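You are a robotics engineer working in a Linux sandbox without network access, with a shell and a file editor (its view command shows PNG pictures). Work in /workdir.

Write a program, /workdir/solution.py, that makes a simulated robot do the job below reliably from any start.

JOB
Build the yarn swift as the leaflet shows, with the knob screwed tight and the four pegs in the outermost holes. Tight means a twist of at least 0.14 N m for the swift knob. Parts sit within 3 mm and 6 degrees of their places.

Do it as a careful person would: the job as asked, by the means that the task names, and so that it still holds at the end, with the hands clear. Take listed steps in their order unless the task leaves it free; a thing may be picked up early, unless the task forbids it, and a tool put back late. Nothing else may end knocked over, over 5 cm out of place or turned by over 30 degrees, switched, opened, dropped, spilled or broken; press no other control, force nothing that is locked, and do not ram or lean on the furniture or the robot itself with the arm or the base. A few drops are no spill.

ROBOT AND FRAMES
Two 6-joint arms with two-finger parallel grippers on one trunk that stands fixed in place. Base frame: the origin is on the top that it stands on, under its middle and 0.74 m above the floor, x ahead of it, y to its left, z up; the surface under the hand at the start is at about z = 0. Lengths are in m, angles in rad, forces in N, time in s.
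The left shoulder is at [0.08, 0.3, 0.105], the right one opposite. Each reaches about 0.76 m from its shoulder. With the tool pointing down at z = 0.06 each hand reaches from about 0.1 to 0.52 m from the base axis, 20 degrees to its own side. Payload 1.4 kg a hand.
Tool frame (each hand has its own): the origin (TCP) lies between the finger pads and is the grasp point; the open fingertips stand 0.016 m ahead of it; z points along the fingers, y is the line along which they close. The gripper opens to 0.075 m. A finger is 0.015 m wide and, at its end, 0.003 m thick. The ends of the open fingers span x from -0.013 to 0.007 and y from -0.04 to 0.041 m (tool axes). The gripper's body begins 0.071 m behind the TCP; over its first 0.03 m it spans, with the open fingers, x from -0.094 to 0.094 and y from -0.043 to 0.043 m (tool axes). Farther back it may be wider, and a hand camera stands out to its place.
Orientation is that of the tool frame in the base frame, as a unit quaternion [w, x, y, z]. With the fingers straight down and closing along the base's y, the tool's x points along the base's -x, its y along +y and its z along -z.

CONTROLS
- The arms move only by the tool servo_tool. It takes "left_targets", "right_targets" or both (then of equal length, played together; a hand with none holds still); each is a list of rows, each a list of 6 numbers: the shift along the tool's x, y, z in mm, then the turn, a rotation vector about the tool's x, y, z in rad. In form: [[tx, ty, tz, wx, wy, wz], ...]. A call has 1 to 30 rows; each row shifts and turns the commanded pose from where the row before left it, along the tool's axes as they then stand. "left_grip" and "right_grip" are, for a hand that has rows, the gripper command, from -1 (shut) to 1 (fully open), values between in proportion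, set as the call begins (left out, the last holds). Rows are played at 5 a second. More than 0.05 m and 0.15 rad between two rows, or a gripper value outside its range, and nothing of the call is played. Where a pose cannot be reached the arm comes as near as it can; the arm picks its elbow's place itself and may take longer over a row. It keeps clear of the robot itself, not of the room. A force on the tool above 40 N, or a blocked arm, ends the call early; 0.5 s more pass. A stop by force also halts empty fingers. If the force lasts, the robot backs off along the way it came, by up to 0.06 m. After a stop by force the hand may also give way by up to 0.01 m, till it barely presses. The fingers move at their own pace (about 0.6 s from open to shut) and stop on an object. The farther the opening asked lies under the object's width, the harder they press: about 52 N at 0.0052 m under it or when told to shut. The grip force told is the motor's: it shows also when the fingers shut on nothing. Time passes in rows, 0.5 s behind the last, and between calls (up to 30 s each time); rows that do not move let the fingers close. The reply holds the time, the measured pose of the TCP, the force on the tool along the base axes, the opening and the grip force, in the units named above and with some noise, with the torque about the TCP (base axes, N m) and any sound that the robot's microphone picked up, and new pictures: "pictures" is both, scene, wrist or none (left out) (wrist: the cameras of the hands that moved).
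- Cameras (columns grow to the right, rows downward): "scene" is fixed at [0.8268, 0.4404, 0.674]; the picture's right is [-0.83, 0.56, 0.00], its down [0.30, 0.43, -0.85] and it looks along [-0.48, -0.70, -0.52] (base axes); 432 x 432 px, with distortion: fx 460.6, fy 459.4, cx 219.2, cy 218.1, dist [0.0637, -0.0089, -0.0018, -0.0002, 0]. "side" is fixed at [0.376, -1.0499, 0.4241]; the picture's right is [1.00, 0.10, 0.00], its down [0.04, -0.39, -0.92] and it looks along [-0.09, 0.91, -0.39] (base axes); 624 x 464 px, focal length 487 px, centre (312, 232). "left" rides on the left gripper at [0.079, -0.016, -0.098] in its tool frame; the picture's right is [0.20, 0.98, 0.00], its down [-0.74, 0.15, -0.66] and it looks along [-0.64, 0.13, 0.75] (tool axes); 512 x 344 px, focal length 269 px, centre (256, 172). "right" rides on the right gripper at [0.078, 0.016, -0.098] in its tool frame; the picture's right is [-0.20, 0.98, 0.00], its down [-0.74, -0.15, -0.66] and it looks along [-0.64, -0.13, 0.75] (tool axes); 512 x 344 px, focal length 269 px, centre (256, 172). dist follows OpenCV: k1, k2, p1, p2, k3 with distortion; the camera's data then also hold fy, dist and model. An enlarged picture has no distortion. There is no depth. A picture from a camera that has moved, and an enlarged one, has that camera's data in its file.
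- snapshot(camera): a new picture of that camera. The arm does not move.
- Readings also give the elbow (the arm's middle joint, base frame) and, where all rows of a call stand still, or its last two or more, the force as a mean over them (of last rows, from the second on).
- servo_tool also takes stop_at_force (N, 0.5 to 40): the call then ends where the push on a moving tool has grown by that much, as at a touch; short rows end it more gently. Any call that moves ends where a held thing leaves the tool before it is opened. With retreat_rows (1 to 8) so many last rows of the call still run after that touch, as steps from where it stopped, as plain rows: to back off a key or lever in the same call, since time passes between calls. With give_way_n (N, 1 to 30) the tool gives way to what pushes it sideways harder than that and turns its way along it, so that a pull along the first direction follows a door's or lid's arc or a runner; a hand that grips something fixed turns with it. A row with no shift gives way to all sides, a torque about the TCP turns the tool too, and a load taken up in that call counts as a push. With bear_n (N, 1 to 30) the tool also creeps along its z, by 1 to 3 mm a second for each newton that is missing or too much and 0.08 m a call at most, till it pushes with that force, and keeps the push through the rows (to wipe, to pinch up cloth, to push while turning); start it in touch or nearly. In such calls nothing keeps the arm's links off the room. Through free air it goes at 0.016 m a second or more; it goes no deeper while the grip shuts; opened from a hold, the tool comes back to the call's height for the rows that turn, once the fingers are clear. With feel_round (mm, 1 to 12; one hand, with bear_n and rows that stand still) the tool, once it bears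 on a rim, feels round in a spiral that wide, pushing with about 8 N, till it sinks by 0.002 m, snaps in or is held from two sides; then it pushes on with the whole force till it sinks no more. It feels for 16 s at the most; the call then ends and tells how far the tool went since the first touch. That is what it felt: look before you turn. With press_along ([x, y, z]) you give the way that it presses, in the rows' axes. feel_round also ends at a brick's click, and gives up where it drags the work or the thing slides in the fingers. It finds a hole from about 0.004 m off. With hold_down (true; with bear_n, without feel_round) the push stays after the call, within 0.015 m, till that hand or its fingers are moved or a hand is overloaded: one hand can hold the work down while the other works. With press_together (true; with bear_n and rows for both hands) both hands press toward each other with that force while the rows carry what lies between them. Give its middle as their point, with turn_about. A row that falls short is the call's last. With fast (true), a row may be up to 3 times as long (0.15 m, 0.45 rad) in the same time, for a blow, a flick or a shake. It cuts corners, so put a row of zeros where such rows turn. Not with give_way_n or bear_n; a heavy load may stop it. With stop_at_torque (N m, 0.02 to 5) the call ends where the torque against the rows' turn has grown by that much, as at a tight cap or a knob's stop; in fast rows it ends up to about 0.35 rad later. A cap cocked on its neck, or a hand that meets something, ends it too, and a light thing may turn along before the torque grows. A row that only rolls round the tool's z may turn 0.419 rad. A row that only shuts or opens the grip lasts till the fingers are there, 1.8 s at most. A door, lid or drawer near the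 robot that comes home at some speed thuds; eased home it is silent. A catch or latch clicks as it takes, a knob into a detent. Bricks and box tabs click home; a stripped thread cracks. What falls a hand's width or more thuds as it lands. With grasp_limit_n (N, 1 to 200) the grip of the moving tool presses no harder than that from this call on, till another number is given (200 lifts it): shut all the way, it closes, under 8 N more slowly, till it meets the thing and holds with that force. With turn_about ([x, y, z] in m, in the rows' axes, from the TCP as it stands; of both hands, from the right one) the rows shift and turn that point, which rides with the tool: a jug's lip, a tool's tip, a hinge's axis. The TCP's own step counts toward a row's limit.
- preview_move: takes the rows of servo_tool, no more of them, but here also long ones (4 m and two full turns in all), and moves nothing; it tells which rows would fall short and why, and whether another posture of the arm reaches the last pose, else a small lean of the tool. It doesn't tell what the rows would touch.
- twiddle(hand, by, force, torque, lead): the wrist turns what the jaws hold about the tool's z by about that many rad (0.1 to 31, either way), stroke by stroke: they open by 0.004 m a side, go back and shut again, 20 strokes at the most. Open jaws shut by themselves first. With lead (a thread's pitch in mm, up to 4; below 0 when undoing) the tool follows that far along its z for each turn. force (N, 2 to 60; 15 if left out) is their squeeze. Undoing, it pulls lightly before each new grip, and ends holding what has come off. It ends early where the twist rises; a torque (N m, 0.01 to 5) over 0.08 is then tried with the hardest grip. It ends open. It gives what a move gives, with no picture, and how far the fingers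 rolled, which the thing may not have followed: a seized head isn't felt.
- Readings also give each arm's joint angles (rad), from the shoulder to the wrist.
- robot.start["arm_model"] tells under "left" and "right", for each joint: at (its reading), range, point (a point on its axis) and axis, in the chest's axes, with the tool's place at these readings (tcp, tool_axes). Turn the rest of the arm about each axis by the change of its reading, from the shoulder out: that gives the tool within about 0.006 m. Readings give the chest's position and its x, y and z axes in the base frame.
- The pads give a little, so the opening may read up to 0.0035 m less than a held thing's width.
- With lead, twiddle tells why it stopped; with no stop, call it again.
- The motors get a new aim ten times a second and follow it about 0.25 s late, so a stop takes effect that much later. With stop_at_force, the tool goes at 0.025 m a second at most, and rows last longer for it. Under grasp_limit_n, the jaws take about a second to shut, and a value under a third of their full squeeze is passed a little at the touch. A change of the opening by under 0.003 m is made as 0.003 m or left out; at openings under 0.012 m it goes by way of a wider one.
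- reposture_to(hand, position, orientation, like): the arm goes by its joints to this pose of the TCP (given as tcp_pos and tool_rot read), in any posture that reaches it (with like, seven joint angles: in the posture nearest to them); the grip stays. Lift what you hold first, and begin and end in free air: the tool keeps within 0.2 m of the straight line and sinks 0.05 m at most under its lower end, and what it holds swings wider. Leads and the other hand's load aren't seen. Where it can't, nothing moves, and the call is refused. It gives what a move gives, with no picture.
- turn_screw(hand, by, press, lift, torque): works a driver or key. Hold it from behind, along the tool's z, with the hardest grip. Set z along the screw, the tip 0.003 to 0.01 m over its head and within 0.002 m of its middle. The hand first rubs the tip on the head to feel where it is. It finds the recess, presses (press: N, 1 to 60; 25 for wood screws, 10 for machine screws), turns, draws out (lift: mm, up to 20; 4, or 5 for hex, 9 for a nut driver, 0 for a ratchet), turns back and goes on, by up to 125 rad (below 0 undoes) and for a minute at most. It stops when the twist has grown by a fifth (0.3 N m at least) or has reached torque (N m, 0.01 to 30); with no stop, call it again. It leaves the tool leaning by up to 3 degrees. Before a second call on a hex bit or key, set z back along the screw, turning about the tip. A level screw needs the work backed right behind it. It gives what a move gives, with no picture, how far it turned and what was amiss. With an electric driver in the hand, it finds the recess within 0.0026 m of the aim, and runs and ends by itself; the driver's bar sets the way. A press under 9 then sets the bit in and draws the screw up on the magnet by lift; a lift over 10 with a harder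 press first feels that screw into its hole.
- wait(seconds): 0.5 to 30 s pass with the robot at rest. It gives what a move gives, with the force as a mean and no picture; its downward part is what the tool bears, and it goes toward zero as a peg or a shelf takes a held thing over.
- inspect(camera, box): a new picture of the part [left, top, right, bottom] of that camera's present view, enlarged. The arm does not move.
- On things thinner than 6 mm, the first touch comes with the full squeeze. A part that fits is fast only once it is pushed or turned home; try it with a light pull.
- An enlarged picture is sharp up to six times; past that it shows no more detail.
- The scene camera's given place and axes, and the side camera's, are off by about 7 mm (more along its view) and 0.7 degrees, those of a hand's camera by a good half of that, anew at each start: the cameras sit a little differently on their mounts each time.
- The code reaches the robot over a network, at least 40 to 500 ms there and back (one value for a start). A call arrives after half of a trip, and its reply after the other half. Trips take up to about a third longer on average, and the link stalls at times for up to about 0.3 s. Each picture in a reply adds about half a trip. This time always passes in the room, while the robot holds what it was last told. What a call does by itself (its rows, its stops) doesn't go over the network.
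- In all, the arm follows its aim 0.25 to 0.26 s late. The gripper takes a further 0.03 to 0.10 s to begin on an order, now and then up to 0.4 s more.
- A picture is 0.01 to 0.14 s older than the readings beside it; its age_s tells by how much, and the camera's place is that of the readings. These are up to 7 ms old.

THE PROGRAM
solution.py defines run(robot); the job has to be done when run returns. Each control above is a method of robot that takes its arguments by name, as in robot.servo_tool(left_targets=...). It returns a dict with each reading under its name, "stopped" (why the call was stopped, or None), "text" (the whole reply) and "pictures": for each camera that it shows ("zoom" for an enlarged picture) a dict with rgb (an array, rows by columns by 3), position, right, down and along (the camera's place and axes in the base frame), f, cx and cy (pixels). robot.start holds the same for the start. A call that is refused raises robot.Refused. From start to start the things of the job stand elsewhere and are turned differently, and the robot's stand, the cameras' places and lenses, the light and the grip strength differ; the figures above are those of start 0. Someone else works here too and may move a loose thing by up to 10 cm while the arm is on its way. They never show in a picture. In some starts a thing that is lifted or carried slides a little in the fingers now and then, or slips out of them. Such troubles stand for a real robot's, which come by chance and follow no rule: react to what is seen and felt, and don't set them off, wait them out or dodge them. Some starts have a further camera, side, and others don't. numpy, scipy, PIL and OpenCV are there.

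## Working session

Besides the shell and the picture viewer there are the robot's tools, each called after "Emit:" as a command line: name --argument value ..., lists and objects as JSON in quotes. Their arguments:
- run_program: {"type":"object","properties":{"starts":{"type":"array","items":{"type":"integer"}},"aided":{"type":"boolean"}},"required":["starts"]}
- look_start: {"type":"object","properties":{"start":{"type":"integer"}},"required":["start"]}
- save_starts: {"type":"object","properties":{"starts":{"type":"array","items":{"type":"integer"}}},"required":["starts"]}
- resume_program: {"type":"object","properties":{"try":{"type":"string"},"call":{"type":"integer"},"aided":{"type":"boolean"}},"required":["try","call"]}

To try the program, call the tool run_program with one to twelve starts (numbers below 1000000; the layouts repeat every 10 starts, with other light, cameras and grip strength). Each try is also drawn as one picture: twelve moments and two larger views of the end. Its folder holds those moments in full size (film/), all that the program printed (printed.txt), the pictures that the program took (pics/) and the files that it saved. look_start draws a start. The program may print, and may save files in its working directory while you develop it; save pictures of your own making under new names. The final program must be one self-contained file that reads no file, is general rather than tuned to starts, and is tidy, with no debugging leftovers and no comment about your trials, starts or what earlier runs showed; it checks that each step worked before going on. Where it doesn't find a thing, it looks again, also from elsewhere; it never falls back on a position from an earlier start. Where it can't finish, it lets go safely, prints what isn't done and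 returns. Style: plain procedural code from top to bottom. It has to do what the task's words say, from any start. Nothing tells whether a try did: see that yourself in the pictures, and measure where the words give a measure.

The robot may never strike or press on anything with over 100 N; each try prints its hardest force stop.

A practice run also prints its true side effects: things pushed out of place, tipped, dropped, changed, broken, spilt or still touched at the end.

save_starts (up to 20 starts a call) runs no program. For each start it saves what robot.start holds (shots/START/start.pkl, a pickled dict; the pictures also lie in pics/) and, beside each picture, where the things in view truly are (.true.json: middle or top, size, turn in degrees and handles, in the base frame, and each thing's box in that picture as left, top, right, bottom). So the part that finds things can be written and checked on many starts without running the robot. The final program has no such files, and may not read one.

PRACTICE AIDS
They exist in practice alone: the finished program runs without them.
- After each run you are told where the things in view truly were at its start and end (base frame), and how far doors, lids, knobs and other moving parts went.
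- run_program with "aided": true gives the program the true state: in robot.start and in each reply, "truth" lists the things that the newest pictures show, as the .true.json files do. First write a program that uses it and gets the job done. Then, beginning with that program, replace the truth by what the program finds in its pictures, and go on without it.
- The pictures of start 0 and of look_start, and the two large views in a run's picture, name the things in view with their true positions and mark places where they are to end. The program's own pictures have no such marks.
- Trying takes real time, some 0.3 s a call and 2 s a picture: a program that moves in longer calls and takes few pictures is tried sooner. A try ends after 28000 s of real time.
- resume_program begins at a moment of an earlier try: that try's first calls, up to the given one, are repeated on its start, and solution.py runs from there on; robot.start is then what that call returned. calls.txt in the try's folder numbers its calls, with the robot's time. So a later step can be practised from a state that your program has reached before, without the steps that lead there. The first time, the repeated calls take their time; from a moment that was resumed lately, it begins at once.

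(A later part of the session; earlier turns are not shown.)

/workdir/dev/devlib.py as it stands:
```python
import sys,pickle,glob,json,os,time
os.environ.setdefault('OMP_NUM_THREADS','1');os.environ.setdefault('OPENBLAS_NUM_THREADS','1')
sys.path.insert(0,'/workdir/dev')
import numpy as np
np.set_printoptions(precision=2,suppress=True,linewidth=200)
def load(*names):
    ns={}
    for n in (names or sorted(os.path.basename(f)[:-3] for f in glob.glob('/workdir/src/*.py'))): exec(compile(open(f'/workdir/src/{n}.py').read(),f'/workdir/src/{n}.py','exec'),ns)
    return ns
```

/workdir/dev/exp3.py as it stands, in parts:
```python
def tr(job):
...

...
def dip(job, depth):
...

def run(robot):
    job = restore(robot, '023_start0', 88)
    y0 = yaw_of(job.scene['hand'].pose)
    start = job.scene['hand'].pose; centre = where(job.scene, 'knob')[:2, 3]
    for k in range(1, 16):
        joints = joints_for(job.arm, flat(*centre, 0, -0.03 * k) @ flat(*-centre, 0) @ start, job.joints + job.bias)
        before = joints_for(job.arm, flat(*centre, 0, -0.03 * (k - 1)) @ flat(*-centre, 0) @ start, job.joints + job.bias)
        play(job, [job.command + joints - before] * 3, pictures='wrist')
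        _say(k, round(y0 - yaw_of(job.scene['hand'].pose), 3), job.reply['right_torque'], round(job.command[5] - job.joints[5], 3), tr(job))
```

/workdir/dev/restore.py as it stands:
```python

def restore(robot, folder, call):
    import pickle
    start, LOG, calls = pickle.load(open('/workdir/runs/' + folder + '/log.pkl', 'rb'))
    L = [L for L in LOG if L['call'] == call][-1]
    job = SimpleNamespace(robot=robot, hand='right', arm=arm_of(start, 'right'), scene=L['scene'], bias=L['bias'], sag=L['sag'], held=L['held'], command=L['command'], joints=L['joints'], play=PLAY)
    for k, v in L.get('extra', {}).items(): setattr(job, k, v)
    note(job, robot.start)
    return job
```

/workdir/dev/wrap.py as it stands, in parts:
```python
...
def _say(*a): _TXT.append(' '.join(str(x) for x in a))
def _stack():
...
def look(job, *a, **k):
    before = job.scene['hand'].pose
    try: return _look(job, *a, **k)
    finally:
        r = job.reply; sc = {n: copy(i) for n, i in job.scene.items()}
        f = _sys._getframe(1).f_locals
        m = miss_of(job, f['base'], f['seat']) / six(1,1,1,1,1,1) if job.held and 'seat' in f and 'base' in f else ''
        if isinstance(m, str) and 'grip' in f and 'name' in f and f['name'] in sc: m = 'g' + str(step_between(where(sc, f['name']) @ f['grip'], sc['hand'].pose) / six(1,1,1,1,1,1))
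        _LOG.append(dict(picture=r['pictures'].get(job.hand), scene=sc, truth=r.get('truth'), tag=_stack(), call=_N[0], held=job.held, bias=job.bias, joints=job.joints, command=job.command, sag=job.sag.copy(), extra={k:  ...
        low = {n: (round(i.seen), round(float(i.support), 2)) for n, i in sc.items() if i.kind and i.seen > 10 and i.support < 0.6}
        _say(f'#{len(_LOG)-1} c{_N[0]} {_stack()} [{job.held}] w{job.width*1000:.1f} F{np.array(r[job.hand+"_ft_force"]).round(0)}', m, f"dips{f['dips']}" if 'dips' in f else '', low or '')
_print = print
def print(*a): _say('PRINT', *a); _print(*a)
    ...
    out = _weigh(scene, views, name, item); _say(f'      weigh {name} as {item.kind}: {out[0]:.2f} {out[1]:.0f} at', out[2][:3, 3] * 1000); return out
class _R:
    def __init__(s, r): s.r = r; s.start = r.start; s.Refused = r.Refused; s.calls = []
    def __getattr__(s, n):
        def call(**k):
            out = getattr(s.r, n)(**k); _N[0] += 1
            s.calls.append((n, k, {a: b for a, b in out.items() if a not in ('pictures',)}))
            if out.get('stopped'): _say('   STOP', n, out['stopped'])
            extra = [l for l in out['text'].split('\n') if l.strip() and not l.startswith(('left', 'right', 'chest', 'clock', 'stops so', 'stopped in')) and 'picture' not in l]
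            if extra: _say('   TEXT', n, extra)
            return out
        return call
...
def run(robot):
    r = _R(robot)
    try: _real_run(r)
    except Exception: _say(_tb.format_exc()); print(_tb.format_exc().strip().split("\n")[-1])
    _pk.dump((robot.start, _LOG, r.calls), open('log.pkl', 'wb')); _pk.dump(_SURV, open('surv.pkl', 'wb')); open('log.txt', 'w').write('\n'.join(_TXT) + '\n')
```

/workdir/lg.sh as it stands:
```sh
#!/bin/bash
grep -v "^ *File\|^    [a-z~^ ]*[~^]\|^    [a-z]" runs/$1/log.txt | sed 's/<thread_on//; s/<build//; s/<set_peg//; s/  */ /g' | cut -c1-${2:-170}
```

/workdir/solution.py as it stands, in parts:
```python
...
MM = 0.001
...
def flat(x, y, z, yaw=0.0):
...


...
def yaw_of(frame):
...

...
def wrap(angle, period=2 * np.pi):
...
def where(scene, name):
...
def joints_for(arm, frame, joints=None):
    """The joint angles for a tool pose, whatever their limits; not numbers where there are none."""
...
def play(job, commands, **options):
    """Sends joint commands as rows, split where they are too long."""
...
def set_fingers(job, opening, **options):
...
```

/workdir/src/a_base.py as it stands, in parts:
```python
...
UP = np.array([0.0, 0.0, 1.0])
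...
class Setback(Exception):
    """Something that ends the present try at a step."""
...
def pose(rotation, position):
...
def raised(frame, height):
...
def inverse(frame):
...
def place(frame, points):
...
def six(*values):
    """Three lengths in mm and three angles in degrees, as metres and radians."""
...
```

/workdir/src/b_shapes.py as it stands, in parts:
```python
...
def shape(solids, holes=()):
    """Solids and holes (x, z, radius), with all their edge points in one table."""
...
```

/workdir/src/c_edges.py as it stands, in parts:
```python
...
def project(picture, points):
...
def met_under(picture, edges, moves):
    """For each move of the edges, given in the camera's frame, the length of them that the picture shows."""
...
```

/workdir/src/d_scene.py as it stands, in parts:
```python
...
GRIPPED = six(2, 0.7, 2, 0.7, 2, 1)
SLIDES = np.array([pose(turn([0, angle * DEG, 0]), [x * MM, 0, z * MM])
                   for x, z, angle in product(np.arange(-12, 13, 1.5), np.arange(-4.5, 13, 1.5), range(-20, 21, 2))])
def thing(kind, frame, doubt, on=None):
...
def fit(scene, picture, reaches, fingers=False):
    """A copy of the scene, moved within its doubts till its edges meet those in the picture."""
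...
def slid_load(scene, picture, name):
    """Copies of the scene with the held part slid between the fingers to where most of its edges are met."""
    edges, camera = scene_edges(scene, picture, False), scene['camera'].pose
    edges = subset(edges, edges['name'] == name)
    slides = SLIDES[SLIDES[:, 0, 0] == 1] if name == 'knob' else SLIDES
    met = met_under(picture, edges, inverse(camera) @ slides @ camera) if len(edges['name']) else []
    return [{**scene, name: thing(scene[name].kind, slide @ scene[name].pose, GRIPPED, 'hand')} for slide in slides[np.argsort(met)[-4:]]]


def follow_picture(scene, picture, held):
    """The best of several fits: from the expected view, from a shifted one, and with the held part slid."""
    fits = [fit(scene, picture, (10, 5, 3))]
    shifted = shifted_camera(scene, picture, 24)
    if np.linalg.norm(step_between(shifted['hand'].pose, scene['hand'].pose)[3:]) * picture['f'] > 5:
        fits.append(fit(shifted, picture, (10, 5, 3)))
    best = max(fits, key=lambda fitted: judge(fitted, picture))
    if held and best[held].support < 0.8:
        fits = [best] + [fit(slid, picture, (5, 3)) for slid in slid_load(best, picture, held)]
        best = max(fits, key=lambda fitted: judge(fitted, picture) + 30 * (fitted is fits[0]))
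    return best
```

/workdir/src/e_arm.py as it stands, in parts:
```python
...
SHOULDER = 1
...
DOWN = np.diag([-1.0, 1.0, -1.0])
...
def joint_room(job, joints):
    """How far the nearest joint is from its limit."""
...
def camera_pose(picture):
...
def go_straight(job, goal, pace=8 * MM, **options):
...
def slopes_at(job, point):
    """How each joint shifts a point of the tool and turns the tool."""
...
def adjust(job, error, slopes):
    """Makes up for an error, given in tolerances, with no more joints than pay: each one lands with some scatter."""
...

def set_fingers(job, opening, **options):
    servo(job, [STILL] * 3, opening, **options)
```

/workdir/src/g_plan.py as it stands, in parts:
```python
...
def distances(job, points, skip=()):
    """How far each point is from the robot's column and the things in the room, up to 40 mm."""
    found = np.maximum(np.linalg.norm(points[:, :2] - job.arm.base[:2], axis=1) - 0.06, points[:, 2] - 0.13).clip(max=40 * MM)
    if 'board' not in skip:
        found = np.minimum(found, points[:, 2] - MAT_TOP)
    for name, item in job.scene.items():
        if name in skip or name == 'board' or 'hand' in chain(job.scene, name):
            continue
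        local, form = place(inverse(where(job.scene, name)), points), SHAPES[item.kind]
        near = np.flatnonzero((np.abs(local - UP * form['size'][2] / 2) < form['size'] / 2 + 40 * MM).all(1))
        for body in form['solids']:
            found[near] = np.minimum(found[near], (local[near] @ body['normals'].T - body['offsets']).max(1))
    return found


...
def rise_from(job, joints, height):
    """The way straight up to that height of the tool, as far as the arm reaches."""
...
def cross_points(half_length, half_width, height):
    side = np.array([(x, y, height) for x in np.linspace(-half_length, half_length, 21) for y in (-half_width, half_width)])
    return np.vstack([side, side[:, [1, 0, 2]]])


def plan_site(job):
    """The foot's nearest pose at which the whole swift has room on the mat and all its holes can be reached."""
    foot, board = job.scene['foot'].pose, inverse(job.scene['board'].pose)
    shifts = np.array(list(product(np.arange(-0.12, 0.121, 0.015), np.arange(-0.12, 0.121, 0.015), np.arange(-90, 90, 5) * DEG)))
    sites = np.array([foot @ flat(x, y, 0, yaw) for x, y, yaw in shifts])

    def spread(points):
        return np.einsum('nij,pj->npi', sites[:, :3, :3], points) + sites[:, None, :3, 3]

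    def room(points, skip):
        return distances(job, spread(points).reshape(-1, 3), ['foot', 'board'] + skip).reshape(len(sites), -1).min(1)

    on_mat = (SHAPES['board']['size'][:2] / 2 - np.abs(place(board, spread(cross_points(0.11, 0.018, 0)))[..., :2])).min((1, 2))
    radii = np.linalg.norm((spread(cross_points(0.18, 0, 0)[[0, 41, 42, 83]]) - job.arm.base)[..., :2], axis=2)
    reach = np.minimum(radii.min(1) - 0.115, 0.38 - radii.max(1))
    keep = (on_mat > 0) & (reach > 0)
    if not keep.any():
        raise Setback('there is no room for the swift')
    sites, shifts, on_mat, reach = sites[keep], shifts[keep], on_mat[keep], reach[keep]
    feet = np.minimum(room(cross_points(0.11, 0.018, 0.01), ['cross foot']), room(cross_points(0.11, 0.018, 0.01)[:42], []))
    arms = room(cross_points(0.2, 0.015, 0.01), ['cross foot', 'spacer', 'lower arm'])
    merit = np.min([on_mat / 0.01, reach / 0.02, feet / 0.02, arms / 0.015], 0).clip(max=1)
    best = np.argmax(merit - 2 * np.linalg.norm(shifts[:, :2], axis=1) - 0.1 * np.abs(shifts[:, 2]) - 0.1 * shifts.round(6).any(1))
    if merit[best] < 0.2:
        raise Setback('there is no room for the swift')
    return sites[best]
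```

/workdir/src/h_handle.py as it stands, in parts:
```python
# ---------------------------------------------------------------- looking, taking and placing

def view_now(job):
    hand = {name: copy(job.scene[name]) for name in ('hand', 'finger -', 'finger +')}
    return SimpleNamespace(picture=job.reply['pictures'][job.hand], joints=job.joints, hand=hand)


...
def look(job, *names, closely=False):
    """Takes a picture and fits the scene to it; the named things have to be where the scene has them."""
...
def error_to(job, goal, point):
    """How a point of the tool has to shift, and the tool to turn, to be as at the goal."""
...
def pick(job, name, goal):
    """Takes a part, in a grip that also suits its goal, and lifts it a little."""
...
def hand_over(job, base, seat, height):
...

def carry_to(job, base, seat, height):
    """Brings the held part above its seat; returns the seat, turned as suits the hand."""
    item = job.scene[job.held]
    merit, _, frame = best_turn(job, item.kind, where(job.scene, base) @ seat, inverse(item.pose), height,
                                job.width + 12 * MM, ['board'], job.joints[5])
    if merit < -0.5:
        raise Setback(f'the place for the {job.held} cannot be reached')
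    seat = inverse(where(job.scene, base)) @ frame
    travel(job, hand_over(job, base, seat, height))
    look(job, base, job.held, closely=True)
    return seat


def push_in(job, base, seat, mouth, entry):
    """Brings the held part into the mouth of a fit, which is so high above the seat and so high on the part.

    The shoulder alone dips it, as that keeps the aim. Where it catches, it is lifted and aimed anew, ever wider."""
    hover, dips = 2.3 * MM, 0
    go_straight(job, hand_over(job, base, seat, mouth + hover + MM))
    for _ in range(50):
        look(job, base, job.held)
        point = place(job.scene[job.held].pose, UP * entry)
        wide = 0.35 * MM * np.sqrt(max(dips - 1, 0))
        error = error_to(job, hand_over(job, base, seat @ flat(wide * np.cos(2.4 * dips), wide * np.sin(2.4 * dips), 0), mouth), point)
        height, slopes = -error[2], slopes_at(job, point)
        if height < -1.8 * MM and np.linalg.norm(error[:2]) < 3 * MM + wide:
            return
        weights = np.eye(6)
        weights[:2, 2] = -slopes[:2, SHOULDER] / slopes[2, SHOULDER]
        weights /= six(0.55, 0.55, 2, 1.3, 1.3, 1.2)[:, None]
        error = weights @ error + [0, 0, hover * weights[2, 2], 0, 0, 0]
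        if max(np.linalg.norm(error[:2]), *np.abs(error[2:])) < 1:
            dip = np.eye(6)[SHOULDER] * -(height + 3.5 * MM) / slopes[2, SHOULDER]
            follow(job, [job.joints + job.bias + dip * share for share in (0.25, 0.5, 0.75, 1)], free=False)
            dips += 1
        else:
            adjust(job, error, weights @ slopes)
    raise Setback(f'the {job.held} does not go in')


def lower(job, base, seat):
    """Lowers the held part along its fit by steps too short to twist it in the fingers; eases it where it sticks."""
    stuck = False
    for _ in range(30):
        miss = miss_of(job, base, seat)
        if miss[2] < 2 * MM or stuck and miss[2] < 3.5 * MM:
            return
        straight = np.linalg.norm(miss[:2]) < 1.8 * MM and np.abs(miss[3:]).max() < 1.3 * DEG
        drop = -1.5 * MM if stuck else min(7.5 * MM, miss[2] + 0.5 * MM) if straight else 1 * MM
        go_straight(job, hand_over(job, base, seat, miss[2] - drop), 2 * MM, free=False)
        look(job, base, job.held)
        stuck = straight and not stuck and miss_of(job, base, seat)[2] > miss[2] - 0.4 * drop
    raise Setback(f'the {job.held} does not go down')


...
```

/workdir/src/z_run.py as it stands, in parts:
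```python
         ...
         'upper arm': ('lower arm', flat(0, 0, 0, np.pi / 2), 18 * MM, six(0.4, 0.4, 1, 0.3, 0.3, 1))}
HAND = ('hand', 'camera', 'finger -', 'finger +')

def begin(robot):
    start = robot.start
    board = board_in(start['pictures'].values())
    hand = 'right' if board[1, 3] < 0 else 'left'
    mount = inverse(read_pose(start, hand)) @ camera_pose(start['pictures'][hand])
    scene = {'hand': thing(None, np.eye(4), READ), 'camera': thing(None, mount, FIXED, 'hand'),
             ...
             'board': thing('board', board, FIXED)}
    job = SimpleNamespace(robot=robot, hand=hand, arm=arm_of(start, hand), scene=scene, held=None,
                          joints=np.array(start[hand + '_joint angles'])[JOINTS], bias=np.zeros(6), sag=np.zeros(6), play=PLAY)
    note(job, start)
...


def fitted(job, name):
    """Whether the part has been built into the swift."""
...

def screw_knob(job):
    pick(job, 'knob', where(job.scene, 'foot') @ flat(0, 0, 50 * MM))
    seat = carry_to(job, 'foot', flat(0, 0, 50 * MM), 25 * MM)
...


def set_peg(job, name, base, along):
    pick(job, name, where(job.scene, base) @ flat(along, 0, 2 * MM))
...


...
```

```bash
cd /workdir && python - <<'E'
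import pickle, numpy as np
np.set_printoptions(precision=4, suppress=True)
st,L,calls=pickle.load(open('runs/023_start0/log.pkl','rb'))
for n,k,o in calls[-8:]: print(o['right_tcp_pos'], o['right_ft_force'], o['right_width'], o['right_grip_force'], len(k['right_targets']))
print(L[-1]['sag'], L[-1]['extra']['play'], L[-1]['bias'], L[-1]['scene']['hand'].pose[:3,3])
st,L,calls=pickle.load(open('runs/024_start0/log.pkl','rb'))
for n,k,o in calls[::2]: print(o['right_tcp_pos'], o['right_ft_force'], o['right_width'], o['right_grip_force'])
E
ls runs/024_start0/pics | tail -3; python -c "
import cv2,glob
f=sorted(glob.glob('runs/024_start0/pics/*right.png'))[-1]
a=cv2.imread(f); cv2.imwrite('/tmp/o.png', cv2.resize(a,None,fx=1.5,fy=1.5))"
```

```text
[0.2306, -0.3231, 0.0819] [2.1, -0.2, 1.5] 0.0312 9.9 1
[0.2304, -0.3232, 0.0818] [2.2, 0.4, 1.5] 0.0442 0.1 3
[0.2348, -0.3197, 0.0841] [2.2, -0.7, 1.2] 0.0442 0.0 30
[0.2343, -0.3194, 0.0837] [3.1, -0.5, 1.0] 0.0442 0.0 1
[0.2349, -0.3192, 0.0837] [3.1, -1.7, 1.6] 0.0442 0.2 1
[0.2352, -0.3197, 0.0838] [2.7, 0.7, 0.8] 0.0311 9.2 3
[0.2346, -0.3223, 0.0812] [0.0, 1.1, 0.3] 0.0307 14.4 30
[0.2345, -0.3223, 0.0812] [0.0, 0.5, 0.3] 0.0307 14.5 1
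[-0.0117  0.0074  0.0003 -0.0089  0.0033 -0.0172] [0.0108 0.0136 0.015  0.013  0.0128 0.0167] [-0.0077 -0.0194  0.0133  0.0234 -0.0233  0.0216] [ 0.2252 -0.3179  0.0823]
[0.2344, -0.3228, 0.0812] [-0.5, 0.6, 0.1] 0.0307 14.3
[0.2343, -0.3229, 0.0811] [-1.5, 1.7, -0.1] 0.0307 14.0
[0.2343, -0.323, 0.0811] [-1.8, 1.1, -0.2] 0.0308 14.3
[0.2344, -0.3229, 0.0811] [-0.6, 0.3, 0.9] 0.0308 14.4
[0.2343, -0.3239, 0.0808] [-0.9, 1.8, -0.2] 0.0309 14.9
[0.2341, -0.3239, 0.0809] [-0.1, 2.1, 0.0] 0.0309 15.9
[0.234, -0.3239, 0.0808] [0.5, 0.9, -0.5] 0.0311 16.0
[0.2342, -0.3244, 0.0808] [0.8, -1.5, -0.7] 0.0311 16.1
368_right.png
369_right.json
369_right.png
```

View /tmp/o.png

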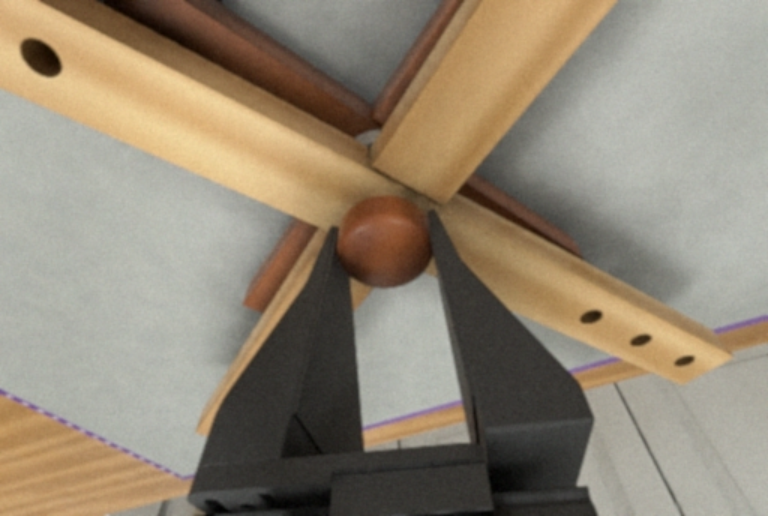

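```bash
cd /workdir && python - <<'E'
s=open('dev/exp2.py').read()
s=s[:s.index('def run(')]+'''def run(robot):
    job = restore(robot, '023_start0', 88)
    set_fingers(job, 0, grasp_limit_n=200)
    y0 = yaw_of(job.scene['hand'].pose)
    start = job.scene['hand'].pose; centre = where(job.scene, 'knob')[:2, 3]
    dip(job, 8 * MM)
    for k in range(1, 22):
        joints = joints_for(job.arm, flat(*centre, 0, -0.04 * k) @ flat(*-centre, 0) @ start, job.joints + job.bias)
        before = joints_for(job.arm, flat(*centre, 0, -0.04 * (k - 1)) @ flat(*-centre, 0) @ start, job.joints + job.bias)
        play(job, [job.command + joints - before] * 3, pictures='wrist')
        _say(k, round(wrap(y0 - yaw_of(job.scene['hand'].pose)), 3), job.reply['right_torque'], job.reply['right_ft_force'], round(job.command[5] - job.joints[5], 3), job.reply['right_tcp_pos'][2], tr(job))
'''
open('dev/exp3.py','w').write(s)
E
cat src/*.py dev/restore.py dev/exp3.py dev/wrap.py > solution.py
```

```text
(no output)
```

Emit:
resume_program --try "023_start0" --call 304 --aided true

```text
start 0: the program ran to its end; ended at 647 s after 23 calls; force stops 0; side effects: sw arm high is still touched; sw knob is still touched; picture: runs/025_start0/film.png
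truly, at the start (base frame, m): swift foot middle [0.233, -0.35, 0.038], turned 90.0 degrees; cross foot middle [0.258, -0.59, 0.018], turned -180.0 degrees; nylon spacer middle [0.178, -0.515, 0.014], turned -90.0 degrees; swift arm middle [0.363, -0.335, 0.017], turned 90.0 degrees; swift arm middle [0.426, -0.335, 0.017], turned 90.0 degrees; yarn peg middle [0.388, -0.075, 0.056], turned -90.0 degrees; yarn peg middle [0.333, -0.075, 0.056], turned -90.0 degrees; yarn peg middle [0.278, -0.075, 0.056], turned -90.0 degrees; yarn peg middle [0.223, -0.075, 0.056], turned -90.0 degrees; swift knob middle [0.208, -0.175, 0.02], turned -90.0 degrees; swift parts board middle [0.288, -0.35, 0.013], turned 90.0 degrees
truly, at the end (base frame, m): swift foot middle [0.233, -0.322, 0.038], turned 113.0 degrees; cross foot middle [0.233, -0.322, 0.018], turned -156.0 degrees; nylon spacer middle [0.233, -0.322, 0.034], turned -48.0 degrees; swift arm middle [0.234, -0.323, 0.049], turned 120.0 degrees; swift arm middle [0.234, -0.323, 0.049], turned 32.0 degrees; yarn peg middle [0.388, -0.075, 0.056], turned -90.0 degrees; yarn peg middle [0.333, -0.075, 0.056], turned -90.0 degrees; yarn peg middle [0.278, -0.075, 0.056], turned -90.0 degrees; yarn peg middle [0.223, -0.075, 0.056], turned -90.0 degrees; swift knob middle [0.233, -0.322, 0.071], turned -158.0 degrees; swift parts board middle [0.288, -0.35, 0.013], turned 90.0 degrees; yarn swift leaflet middle [-0.141, -0.308, 0.133], turned 95.0 degrees
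```

```bash
cd /workdir && cat runs/025_start0/log.txt | sed 's/  */ /g; s/arm\[[^]]*\]//g' | cut -c1-190
```

```text
1 -0.006 [-0.2, -0.08, 0.15] [-0.7, 1.4, 9.5] 0.024 0.0798 foot[0.233, -0.321, 0.038]128 127 37 knob[0.233, -0.321, 0.071]-132
2 0.012 [-0.05, 0.0, 0.25] [-0.3, 0.3, 9.8] 0.042 0.0798 foot[0.233, -0.321, 0.038]128 127 37 knob[0.233, -0.321, 0.071]-133
3 0.044 [0.02, 0.02, 0.28] [-0.3, 1.8, 9.1] 0.048 0.0798 foot[0.233, -0.321, 0.038]128 127 37 knob[0.233, -0.321, 0.071]-135
4 0.086 [0.0, 0.08, 0.31] [1.0, 2.1, 9.5] 0.045 0.0798 foot[0.233, -0.321, 0.038]128 127 37 knob[0.233, -0.321, 0.071]-137
5 0.122 [0.02, 0.07, 0.32] [0.5, 1.7, 8.0] 0.05 0.0797 foot[0.233, -0.321, 0.038]128 127 37 knob[0.233, -0.321, 0.071]-139
6 0.162 [0.05, 0.02, 0.32] [0.6, 0.8, 8.4] 0.05 0.0797 foot[0.233, -0.321, 0.038]128 127 37 knob[0.233, -0.321, 0.071]-141
7 0.192 [0.04, -0.03, 0.37] [0.4, 0.8, 8.9] 0.054 0.0796 foot[0.233, -0.321, 0.038]128 127 37 knob[0.233, -0.321, 0.071]-143
8 0.22 [-0.12, 0.06, 0.52] [0.8, 1.1, 9.6] 0.068 0.0796 foot[0.233, -0.321, 0.038]127 127 36 knob[0.233, -0.321, 0.071]-144
9 0.246 [-0.04, -0.02, 0.63] [0.2, 2.2, 8.2] 0.076 0.0795 foot[0.233, -0.321, 0.038]126 126 36 knob[0.233, -0.321, 0.071]-145
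10 0.29 [-0.11, 0.07, 0.56] [2.4, 2.0, 10.1] 0.079 0.0794 foot[0.234, -0.322, 0.038]124 124 34 knob[0.233, -0.322, 0.071]-147
11 0.332 [-0.02, 0.0, 0.58] [1.1, 1.7, 8.4] 0.076 0.0794 foot[0.233, -0.322, 0.038]121 122 32 knob[0.233, -0.322, 0.071]-149
12 0.379 [0.02, 0.01, 0.49] [2.1, -0.1, 8.9] 0.072 0.0794 foot[0.233, -0.322, 0.038]119 121 32 knob[0.233, -0.322, 0.071]-152
13 0.407 [-0.11, -0.07, 0.6] [1.7, 0.8, 8.4] 0.082 0.0795 foot[0.233, -0.322, 0.038]117 120 32 knob[0.233, -0.322, 0.071]-153
14 0.448 [-0.1, 0.02, 0.62] [2.7, 1.0, 10.1] 0.084 0.0793 foot[0.233, -0.322, 0.038]116 120 32 knob[0.233, -0.322, 0.071]-155
15 0.492 [0.16, -0.09, 0.56] [0.8, -0.9, 8.6] 0.077 0.0791 foot[0.233, -0.322, 0.038]114 120 32 knob[0.233, -0.322, 0.071]-156
16 0.523 [0.03, -0.03, 0.66] [3.8, -0.1, 10.3] 0.087 0.0791 foot[0.233, -0.322, 0.038]114 120 32 knob[0.233, -0.322, 0.071]-157
17 0.57 [0.07, -0.06, 0.62] [2.2, -1.1, 8.9] 0.083 0.0789 foot[0.233, -0.322, 0.038]113 120 32 knob[0.233, -0.322, 0.071]-157
18 0.613 [0.04, -0.04, 0.52] [3.1, -0.5, 9.1] 0.08 0.0788 foot[0.233, -0.322, 0.038]113 120 32 knob[0.233, -0.322, 0.071]-158
19 0.664 [0.03, 0.06, 0.47] [2.9, 0.1, 9.9] 0.07 0.0786 foot[0.233, -0.322, 0.038]113 120 32 knob[0.233, -0.322, 0.071]-158
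20 0.708 [0.04, -0.05, 0.42] [2.5, -0.5, 8.1] 0.069 0.0784 foot[0.233, -0.322, 0.038]113 120 32 knob[0.233, -0.322, 0.071]-158
21 0.752 [0.04, -0.03, 0.4] [2.7, -0.7, 9.1] 0.064 0.0784 foot[0.233, -0.322, 0.038]113 120 32 knob[0.233, -0.322, 0.071]-158
```

```bash
cd /workdir && ls runs/025_start0/film/ | tail -4; python -c "
import cv2
a=cv2.imread('runs/025_start0/film.png'); print(a.shape)
cv2.imwrite('/tmp/o.png', a[a.shape[0]*45//100:])"
```

```text
08_646s.png
09_647s.png
10_647s.png
11_647s.png
(1000, 1280, 3)
```

View /tmp/o.png

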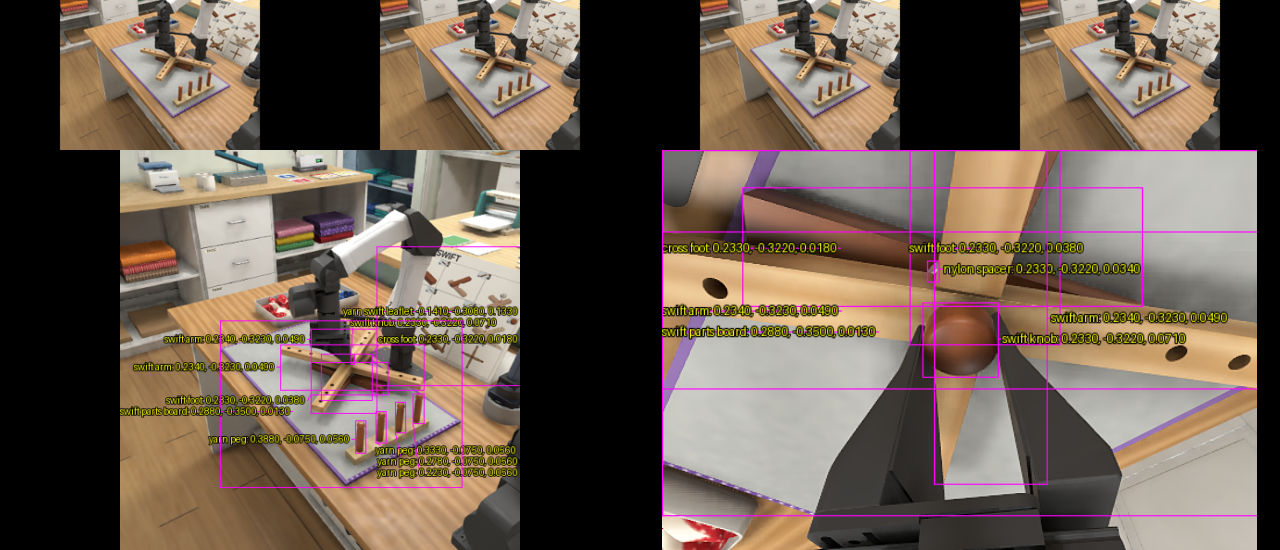

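```bash
cd /workdir && python - <<'E'
import cv2, pickle, numpy as np, sys
sys.path.insert(0,'dev')
from devlib import load
globals().update(load())
S=pickle.load(open('runs/018_start0/surv.pkl','rb'))[0]
st,L,calls=pickle.load(open('runs/018_start0/log.pkl','rb'))
ims=[]
for name,box,sc in (('side',(150,120,330,280),3),('scene',(230,170,370,290),4)):
    p=st['pictures'][name]; im=cv2.resize(p['rgb'][...,::-1],None,fx=sc,fy=sc,interpolation=cv2.INTER_CUBIC)
    for z,c in ((0,(0,255,0)),(0.02,(0,255,255)),(0.05,(0,0,255))):
        pts=np.array([(0.06+a*0.036,-0.3+b*0.1,z) for a,b in ((1,1),(1,-1),(-1,-1),(-1,1))])
        px=project(p,place(inverse(camera_pose(p)),pts))*sc
        cv2.polylines(im,[px.astype(np.int32)],True,c,1)
    c=px.mean(0).astype(int); ims.append(im[c[1]-220:c[1]+160,c[0]-250:c[0]+250])
v=S['views'][5]; ims.append(cv2.resize(v.picture['rgb'][...,::-1],(565,380)))
cv2.imwrite('/tmp/o.png',np.hstack(ims))
E
```

```text
(no output)
```

View /tmp/o.png

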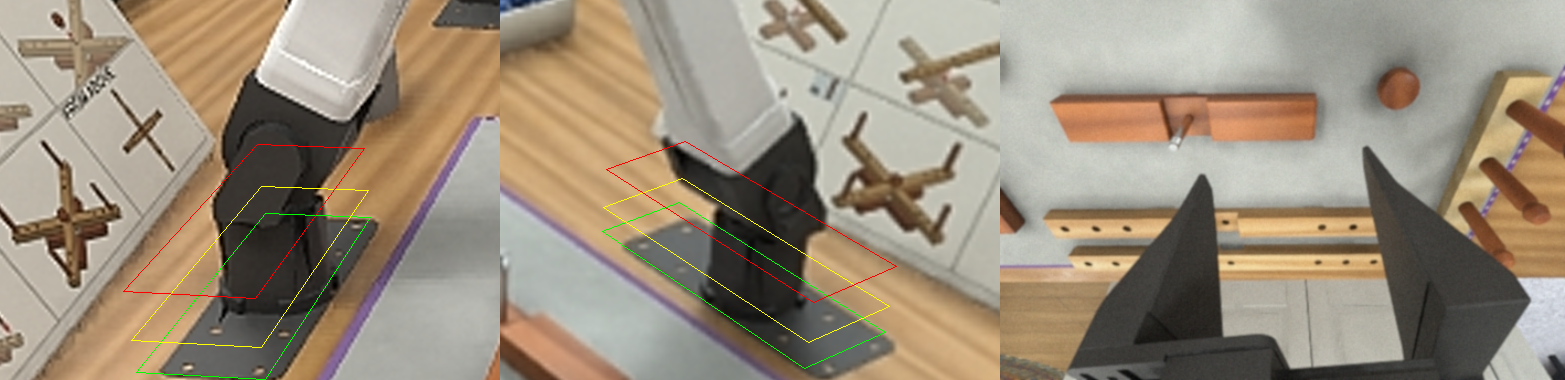

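```bash
cd /workdir && python - <<'E'
p='src/d_scene.py'; s=open(p).read()
s=s.replace("""    slides = SLIDES[SLIDES[:, 0, 0] == 1] if name == 'knob' else SLIDES
    met = met_under(picture, edges, inverse(camera) @ slides @ camera) if len(edges['name']) else []
    return [{**scene, name: thing(scene[name].kind, slide @ scene[name].pose, GRIPPED, 'hand')} for slide in slides[np.argsort(met)[-4:]]]
""","""    met = met_under(picture, edges, inverse(camera) @ SLIDES @ camera) if len(edges['name']) else []
    return [{**scene, name: thing(scene[name].kind, slide @ scene[name].pose, GRIPPED, 'hand')} for slide in SLIDES[np.argsort(met)[-4:]]]
""")
s=s.replace("    if held and best[held].support < 0.8:","    if held not in (None, 'knob') and best[held].support < 0.8:")
open(p,'w').write(s)

p='src/e_arm.py'; s=open(p).read()
s=s.replace('''def set_fingers(''','''def dip(job, depth, point=(0, 0, 0)):
    """Lowers a point of the tool by the shoulder alone, as that keeps the aim."""
    step = np.eye(6)[SHOULDER] * -depth / slopes_at(job, point)[2, SHOULDER]
    follow(job, [job.joints + job.bias + step * share for share in (0.25, 0.5, 0.75, 1)], free=False)


def swivel(job, start, centre, angle, drop=0.0):
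    """The joint angles that turn a tool pose about the upright through a point, as far as the wrist goes."""
    path = [job.joints + job.bias]
    for share in np.arange(1, 30) / 29:
        joints = joints_for(job.arm, flat(*centre[:2], -drop * share, angle * share) @ flat(*-centre[:2], 0) @ start, path[-1])
        if joint_room(job, joints) < min(0.1, joint_room(job, path[-1])):
            break
        path.append(joints)
    return path


def set_fingers(''')
open(p,'w').write(s)

p='src/g_plan.py'; s=open(p).read()
old=s[s.index('    """How far each point is from the robot'):s.index("    if 'board' not in skip")]
new='''    """How far each point is from the arm's column and base plate and from the things in the room, up to 40 mm."""
    column = np.maximum(np.linalg.norm(points[:, :2] - job.arm.base[:2], axis=1) - 0.06, points[:, 2] - 0.13)
    plate = np.linalg.norm(np.maximum(np.abs(points - job.arm.base) - [0.036, 0.092, 0.06], 0), axis=1)
    found = np.minimum(column, plate).clip(max=40 * MM)
'''
s=s.replace(old,new)
s=s.replace("np.linspace(-half_length, half_length, 21)","np.linspace(-half_length, half_length, 31)")
s=s.replace("cross_points(0.18, 0, 0)[[0, 41, 42, 83]]","cross_points(0.18, 0, 0)[[0, 61, 62, 123]]").replace("0.01)[:42], []))","0.01)[:62], []))")
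open(p,'w').write(s)

p='src/h_handle.py'; s=open(p).read()
s=s.replace("def carry_to(job, base, seat, height):","def carry_to(job, base, seat, height, roll=None):")
s=s.replace("job.width + 12 * MM, ['board'], job.joints[5])","job.width + 12 * MM, ['board'], roll or job.joints[5])")
old=s[s.index('def push_in('):s.index('def lower(')]
new='''def dip_into(job, base, seat, mouth, entry, tries):
    """Aims the held part at the mouth of a fit, which is so high above the seat and so high on the part, and dips it.

    After failed tries the aim spirals outward. Returns how far the part is then from the mouth."""
    wide = 0.35 * MM * np.sqrt(max(tries - 1, 0))
    aim = seat @ flat(wide * np.cos(2.4 * tries), wide * np.sin(2.4 * tries), 0)
    for step in range(16):
        point = place(job.scene[job.held].pose, UP * entry)
        error, slopes = error_to(job, hand_over(job, base, aim, mouth), point), slopes_at(job, point)
        weights = np.eye(6)
        weights[:2, 2] = -slopes[:2, SHOULDER] / slopes[2, SHOULDER]
        weights /= six(0.55, 0.55, 2, 1.3, 1.3, 1.2)[:, None]
        miss = weights @ error + [0, 0, HOVER * weights[2, 2], 0, 0, 0]
        if max(np.linalg.norm(miss[:2]), *np.abs(miss[2:])) < max(1, step / 7):
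            dip(job, 3.5 * MM - error[2], point)
            look(job, base, job.held)
            return -error_to(job, hand_over(job, base, aim, mouth), place(job.scene[job.held].pose, UP * entry))[:3]
        adjust(job, miss, weights @ slopes)
        look(job, base, job.held)
    raise Setback(f'the {job.held} cannot be aimed')


def push_in(job, base, seat, mouth, entry):
    """Brings the held part into the mouth of a fit."""
    go_straight(job, hand_over(job, base, seat, mouth + HOVER + MM))
    look(job, base, job.held)
    for tries in range(16):
        miss = dip_into(job, base, seat, mouth, entry, tries)
        if miss[2] < -1.8 * MM and np.linalg.norm(miss[:2]) < 3.5 * MM:
            return
    raise Setback(f'the {job.held} does not go in')


'''
s=s.replace(old,new)
s=s.replace('''looking, taking and placing

''','''looking, taking and placing

HOVER = 2.3 * MM


''')
open(p,'w').write(s)

p='src/z_run.py'; s=open(p).read()
old=s[s.index('def screw_knob('):s.index('def set_peg(')]
new='''def start_knob(job):
    """Sets the knob on the bolt and turns it till a light pull shows that the thread has caught."""
    pick(job, 'knob', where(job.scene, 'foot') @ KNOB_SEAT)
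    for tries in range(8):
        seat = carry_to(job, 'foot', KNOB_SEAT, 24 * MM, -1.5)
        go_straight(job, hand_over(job, 'foot', seat, 11 * MM + HOVER + MM))
        look(job, 'foot', 'knob')
        dip_into(job, 'foot', seat, 11 * MM, 0, 3 * tries)
        start = raised(job.scene['hand'].pose, -2 * MM)
        follow(job, swivel(job, start, where(job.scene, 'foot')[:3, 3], -STROKE, 0.7 * MM), free=False)
        look(job, 'foot')
        before = (inverse(where(job.scene, 'foot')) @ job.scene['hand'].pose)[2, 3]
        dip(job, -7 * MM)
        look(job, 'foot')
        if (inverse(where(job.scene, 'foot')) @ job.scene['hand'].pose)[2, 3] < before + 2.5 * MM:
            dip(job, 3 * MM)
            job.scene['knob'], job.held = thing('knob', raised(KNOB_SEAT, 8 * MM), ON_THREAD, 'foot'), None
            return
    raise Setback('the knob does not catch')


def regrip_knob(job, force):
    """Opens the fingers, turns the hand back and grips the knob anew."""
    def around(yaw):
        return flat(*where(job.scene, 'knob')[:3, 3], yaw) @ pose(DOWN, [0, 0, 24 * MM])

    play(job, [job.joints + job.sag])
    set_fingers(job, 44 * MM)
    start = around(yaw_of(job.scene['hand'].pose) - np.pi)
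    follow(job, swivel(job, start, start[:3, 3], STROKE * (1.4 + job.joints[5]) / 3))
    tolerance = six(1, 1, 1.5, 1, 1, 10)
    for _ in range(5):
        look(job, 'foot', 'knob')
        error = error_to(job, around(yaw_of(job.scene['hand'].pose) - np.pi), UP * 10 * MM) / tolerance
        if np.abs(error).max() < 1:
            break
        adjust(job, error, slopes_at(job, UP * 10 * MM) / tolerance[:, None])
    set_fingers(job, 0, grasp_limit_n=force)


def screw_knob(job):
    """Runs the knob down till it resists. Then bears on it, so that the swift cannot turn along, and tightens it."""
    friction = [0.1]
    for _ in range(24):
        regrip_knob(job, 15)
        knob, start = job.scene['knob'], raised(job.scene['hand'].pose, -1.5 * MM)
        try:
            follow(job, swivel(job, start, where(job.scene, 'knob')[:3, 3], -STROKE, 0.7 * MM), free=False, stop_at_torque=0.15)
        except Setback:
            if knob.pose[2, 3] < KNOB_SEAT[2, 3] + 3 * MM:
                break
        else:
            friction.append(job.reply[job.hand + '_torque'][2])
            knob.pose = knob.expected = raised(knob.pose, -0.7 * MM)
    else:
        raise Setback('the knob does not run down')
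    regrip_knob(job, 200)
    way = swivel(job, raised(job.scene['hand'].pose, -10 * MM), where(job.scene, 'knob')[:3, 3], -0.87)
    offset = job.command - way[0]
    for joints in way[1:]:
        play(job, [joints + offset] * 2)
        job.tight = job.reply[job.hand + '_torque'][2] > np.median(friction) + 0.28
        if job.tight:
            break
    play(job, [job.joints + job.sag] * 2)
    set_fingers(job, 44 * MM)
    follow(job, rise_from(job, job.joints + job.bias, job.scene['hand'].pose[2, 3] + 25 * MM))
    look(job, 'foot', 'knob')
    if not job.tight:
        raise Setback('the knob is not tight')


'''
s=s.replace(old,new)
s=s.replace("HAND = ('hand'","""KNOB_SEAT = flat(0, 0, 50 * MM)
ON_THREAD = six(0.3, 0.3, 1, 0.3, 0.3, 0)
STROKE = 3.3
HAND = ('hand'""")
s=s.replace("""    screw_knob(job)
    holes""","""    if not fitted(job, 'knob'):
        start_knob(job)
    if not job.tight:
        screw_knob(job)
    holes""")
s=s.replace("scene=scene, held=None,","scene=scene, held=None, tight=False,")
open(p,'w').write(s)

p='dev/wrap.py'; s=open(p).read()
s=s.replace("""f"dips{f['dips']}" if 'dips' in f else ''""","""f"try{f['tries']}" if 'tries' in f else ''""")
s=s.replace("class _R:","""_MOVES = []
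_follow = follow
def follow(job, path, free=True, **options):
    before = job.joints + job.bias; c0 = job.command; j0 = job.joints
    _follow(job, path, free, **options)
    _MOVES.append(dict(path=np.array([before] + list(path)), free=free, c0=c0, j0=j0, command=job.command, joints=job.joints, bias=job.bias, held=job.held, tag=_stack(), call=_N[0]))
class _R:""")
s=s.replace("_pk.dump(_SURV, open('surv.pkl', 'wb'));","_pk.dump(_SURV, open('surv.pkl', 'wb')); _pk.dump(_MOVES, open('moves.pkl', 'wb'));")
s=s.replace("""            if out.get('stopped')""","""            if 'screw_knob' in _stack() and 'regrip' not in _stack() and 'look' not in _stack(): _say('   torque', out['right_torque'][2], out['right_ft_force'][2])
            if out.get('stopped')""")
open(p,'w').write(s)
E
./mk.sh
```

```text
(no output)
```

Emit:
run_program --starts '[0]' --aided true

```text
start 0: the program ran to its end; ended at 242 s after 157 calls; force stops 0; side effects: sw bearing is still touched; picture: runs/026_start0/film.png
truly, at the start (base frame, m): swift foot middle [0.233, -0.35, 0.038], turned 90.0 degrees; cross foot middle [0.258, -0.59, 0.018], turned -180.0 degrees; nylon spacer middle [0.178, -0.515, 0.014], turned -90.0 degrees; swift arm middle [0.363, -0.335, 0.017], turned 90.0 degrees; swift arm middle [0.426, -0.335, 0.017], turned 90.0 degrees; yarn peg middle [0.388, -0.075, 0.056], turned -90.0 degrees; yarn peg middle [0.333, -0.075, 0.056], turned -90.0 degrees; yarn peg middle [0.278, -0.075, 0.056], turned -90.0 degrees; yarn peg middle [0.223, -0.075, 0.056], turned -90.0 degrees; swift knob middle [0.208, -0.175, 0.02], turned -90.0 degrees; swift parts board middle [0.288, -0.35, 0.013], turned 90.0 degrees
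truly, at the end (base frame, m): swift foot middle [0.226, -0.352, 0.039], turned 145.0 degrees; cross foot middle [0.226, -0.351, 0.018], turned -125.0 degrees; nylon spacer middle [0.226, -0.352, 0.038], turned -22.0 degrees; swift arm middle [0.363, -0.335, 0.017], turned 90.0 degrees; swift arm middle [0.426, -0.335, 0.017], turned 90.0 degrees; yarn peg middle [0.388, -0.075, 0.056], turned -90.0 degrees; yarn peg middle [0.333, -0.075, 0.056], turned -90.0 degrees; yarn peg middle [0.278, -0.075, 0.056], turned -90.0 degrees; yarn peg middle [0.223, -0.075, 0.056], turned -90.0 degrees; swift knob middle [0.208, -0.175, 0.02], turned -90.0 degrees; swift parts board middle [0.288, -0.35, 0.013], turned 90.0 degrees; yarn swift leaflet middle [-0.141, -0.308, 0.133], turned 95.0 degrees; red napkin middle [0.155, -0.774, 0.022], its own corners [[0.244, -0.859, 0.019], [0.245, -0.694, 0.004], [0.076, -0.693, 0.031], [0.08, -0.859, 0.039]], 42% lying open
the spacer does not go down
KeyError: 'still holding'
```

```bash
cd /workdir && ./lg.sh 026_start0 150 | tail -56 | head -52
```

```text
#19 c63 lower [cross foot] w35.6 F[-0. 1. 2.] [ 1.96 0.29 13.53 -0.16 -0.33 -0.12] {'upper arm': (19, 0.57)}
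#20 c65 lower [cross foot] w35.6 F[-0. 1. 2.] [ 0.85 0.41 11.86 -0.05 -0.07 -0.24] {'cross foot': (54, 0.47)}
#21 c67 lower [cross foot] w35.6 F[0. 2. 1.] [ 0.79 -0.14 4.1 -0.19 -0.02 0.09] {'cross foot': (53, 0.57)}
#22 c69 lower [cross foot] w35.6 F[1. 3. 4.] [ 0.73 -0.19 1.65 -0.17 0.21 0.01] {'cross foot': (53, 0.46)}
#23 c72 let_go [None] w49.7 F[-0. 1. -3.] {'upper arm': (11, 0.41)}
#24 c76 pick [None] w63.6 F[-0. 1. 1.] g[ -2.62 -0.9 -21.72 -0.3 0.35 0.13] 
#25 c78 pick [None] w63.6 F[-2. 0. 2.] g[ -0.87 0.43 -11.93 -0.29 -0.17 0.2 ] 
#26 c81 pick [None] w42.6 F[-2. -0. 4.] g[-0.29 -0.14 0.25 -0.05 -0.3 -0.02] 
#27 c83 pick [spacer] w42.6 F[ 0. -1. -3.] g[-0.2 -0.08 -0.05 0. -0.14 -0.04] 
#28 c85 carry_to [spacer] w42.6 F[ 3. -1. 2.] [-0.06 0.7 57.06 -0.08 -2.28 0.1 ] 
#29 c87 push_in [spacer] w42.6 F[0. 2. 2.] [ 1.99 2.9 43.3 -0.04 -0.42 0.12] 
#30 c89 dip_into<push_in [spacer] w42.6 F[0. 3. 1.] [-1.9 -1.43 43.26 -0.62 0.74 -0.1 ] try0 
#31 c91 dip_into<push_in [spacer] w42.6 F[3. 0. 0.] [ 1.7 0.96 44.45 0.34 -0.64 0.04] try0 
#32 c93 dip_into<push_in [spacer] w42.6 F[2. 0. 1.] [ 1.06 0.46 43.49 0.27 -0.67 0.04] try0 {'board': (14, 0.53)}
#33 c95 dip_into<push_in [spacer] w42.6 F[ 3. -0. 1.] [ 0.18 -0.04 42.52 0.14 -0.28 -0.2 ] try0 
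#34 c97 dip_into<push_in [spacer] w42.6 F[-0. 0. 1.] [-0.59 -0.27 37.54 -0.94 1.1 -0.43] try0 
#35 c99 lower [spacer] w42.6 F[3. 0. 0.] [ 0.66 0.1 31.19 0.18 0.09 0.32] 
#36 c101 lower [spacer] w42.6 F[-1. -1. 2.] [ 1.64 0.05 22.85 -0.07 -16.81 0.15] 
#37 c103 lower [spacer] w42.6 F[-4. 4. -2.] [ 0.66 0.39 22.98 -0.43 -6.42 -0.14] 
#38 c105 lower [spacer] w42.6 F[-3. 4. -0.] [ 0.06 0.57 23.32 0.22 -0.77 -0.27] 
#39 c107 lower [spacer] w42.6 F[1. 0. 6.] [ 0.03 0.64 22.52 0.72 -0.5 -0.4 ] 
#40 c109 lower [spacer] w42.6 F[-4. 2. -2.] [ 0.45 0.48 23.26 -0.08 -0.25 -1.11] {'upper arm': (14, 0.39)}
#41 c111 lower [spacer] w42.6 F[ 1. -1. 6.] [ 0.08 0.61 21.81 0.31 -0.18 -0.58] {'upper arm': (14, 0.4)}
#42 c113 lower [spacer] w42.6 F[-4. 2. -2.] [ 0.3 0.5 22.08 0.05 -0.04 -0.88] {'upper arm': (14, 0.4)}
#43 c115 lower [spacer] w42.6 F[ 1. -1. 7.] [ 0.17 0.57 21.41 0.36 -0.38 -0.51] {'upper arm': (14, 0.4)}
#44 c117 lower [spacer] w42.6 F[-5. 2. -3.] [ 0.41 0.42 22.06 0.14 -0.27 -0.7 ] {'upper arm': (14, 0.4)}
#45 c119 lower [spacer] w42.6 F[ 1. -1. 7.] [ 0.23 0.52 21.19 0.25 -0.27 -0.55] {'upper arm': (14, 0.11)}
#46 c121 lower [spacer] w42.6 F[-4. 3. -2.] [ 0.61 0.35 21.76 0.13 -0.66 -0.63] {'lower arm': (40, 0.59)}
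#47 c123 lower [spacer] w42.6 F[ 2. -1. 7.] [ 0.25 0.45 20.66 0.31 -0.55 -0.31] 
#48 c125 lower [spacer] w42.6 F[-5. 2. -1.] [ 0.52 0.4 21.4 0.08 -0.39 -0.4 ] 
#49 c127 lower [spacer] w42.6 F[ 1. -1. 8.] [ 0.19 0.42 20.49 0.25 -0.51 -0.18] 
#50 c129 lower [spacer] w42.6 F[-4. 2. -2.] [ 0.32 0.39 20.6 0.13 -0.69 -0.26] 
#51 c131 lower [spacer] w42.6 F[ 1. -2. 8.] [ 0.12 0.48 18.86 0.27 -0.68 0.01] 
#52 c133 lower [spacer] w42.6 F[-5. 3. -2.] [ 0.21 0.45 18.83 0.03 -0.47 -0.17] 
#53 c135 lower [spacer] w42.6 F[2. 0. 7.] [ 0.04 0.54 17.81 0.39 -0.56 -0.38] 
#54 c137 lower [spacer] w42.6 F[-5. 2. -3.] [ 0.27 0.37 18.05 0.22 -0.17 -0.67] 
#55 c139 lower [spacer] w42.6 F[ 0. -1. 6.] [ 0.12 0.44 16.58 0.07 -0.35 -0.83] 
#56 c141 lower [spacer] w42.6 F[-4. 2. -1.] [ 0.32 0.36 16.67 0.36 -0.41 -0.54] 
#57 c143 lower [spacer] w42.6 F[ 1. -1. 5.] [ 0.05 0.38 14.65 0.14 -0.34 -0.64] 
#58 c145 lower [spacer] w42.6 F[-4. 1. -2.] [ 0.3 0.25 15.03 -0.01 -0.42 -0.81] {'lower arm': (42, 0.57)}
#59 c147 lower [spacer] w42.6 F[-0. -1. 6.] [ 0.07 0.37 11.73 0.11 -0.2 -0.61] 
#60 c149 lower [spacer] w42.6 F[ 1. -0. 5.] [-0.15 0.44 8.67 0.16 -0.49 -0.44] {'cross foot': (129, 0.55)}
#61 c151 lower [spacer] w42.6 F[ 2. -0. 5.] [-0.29 0.56 6.34 0.17 -0.43 -0.17] {'cross foot': (131, 0.54)}
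#62 c153 lower [spacer] w42.6 F[-4. 2. -2.] [-0.04 0.36 6.43 0.02 -0.58 -0.47] {'cross foot': (131, 0.54)}
#63 c155 lower [spacer] w42.6 F[1. 0. 5.] [-0.16 0.46 4.59 0.06 -0.21 -0.21] {'cross foot': (132, 0.55)}
#64 c157 lower [spacer] w42.6 F[-5. 1. -1.] [-0.02 0.36 4.55 -0.12 -0.41 -0.48] {'cross foot': (132, 0.54)}
PRINT the spacer does not go down
Traceback (most recent call last):
<run_path>.Setback: the spacer does not go down

During handling of the above exception, another exception occurred:
```

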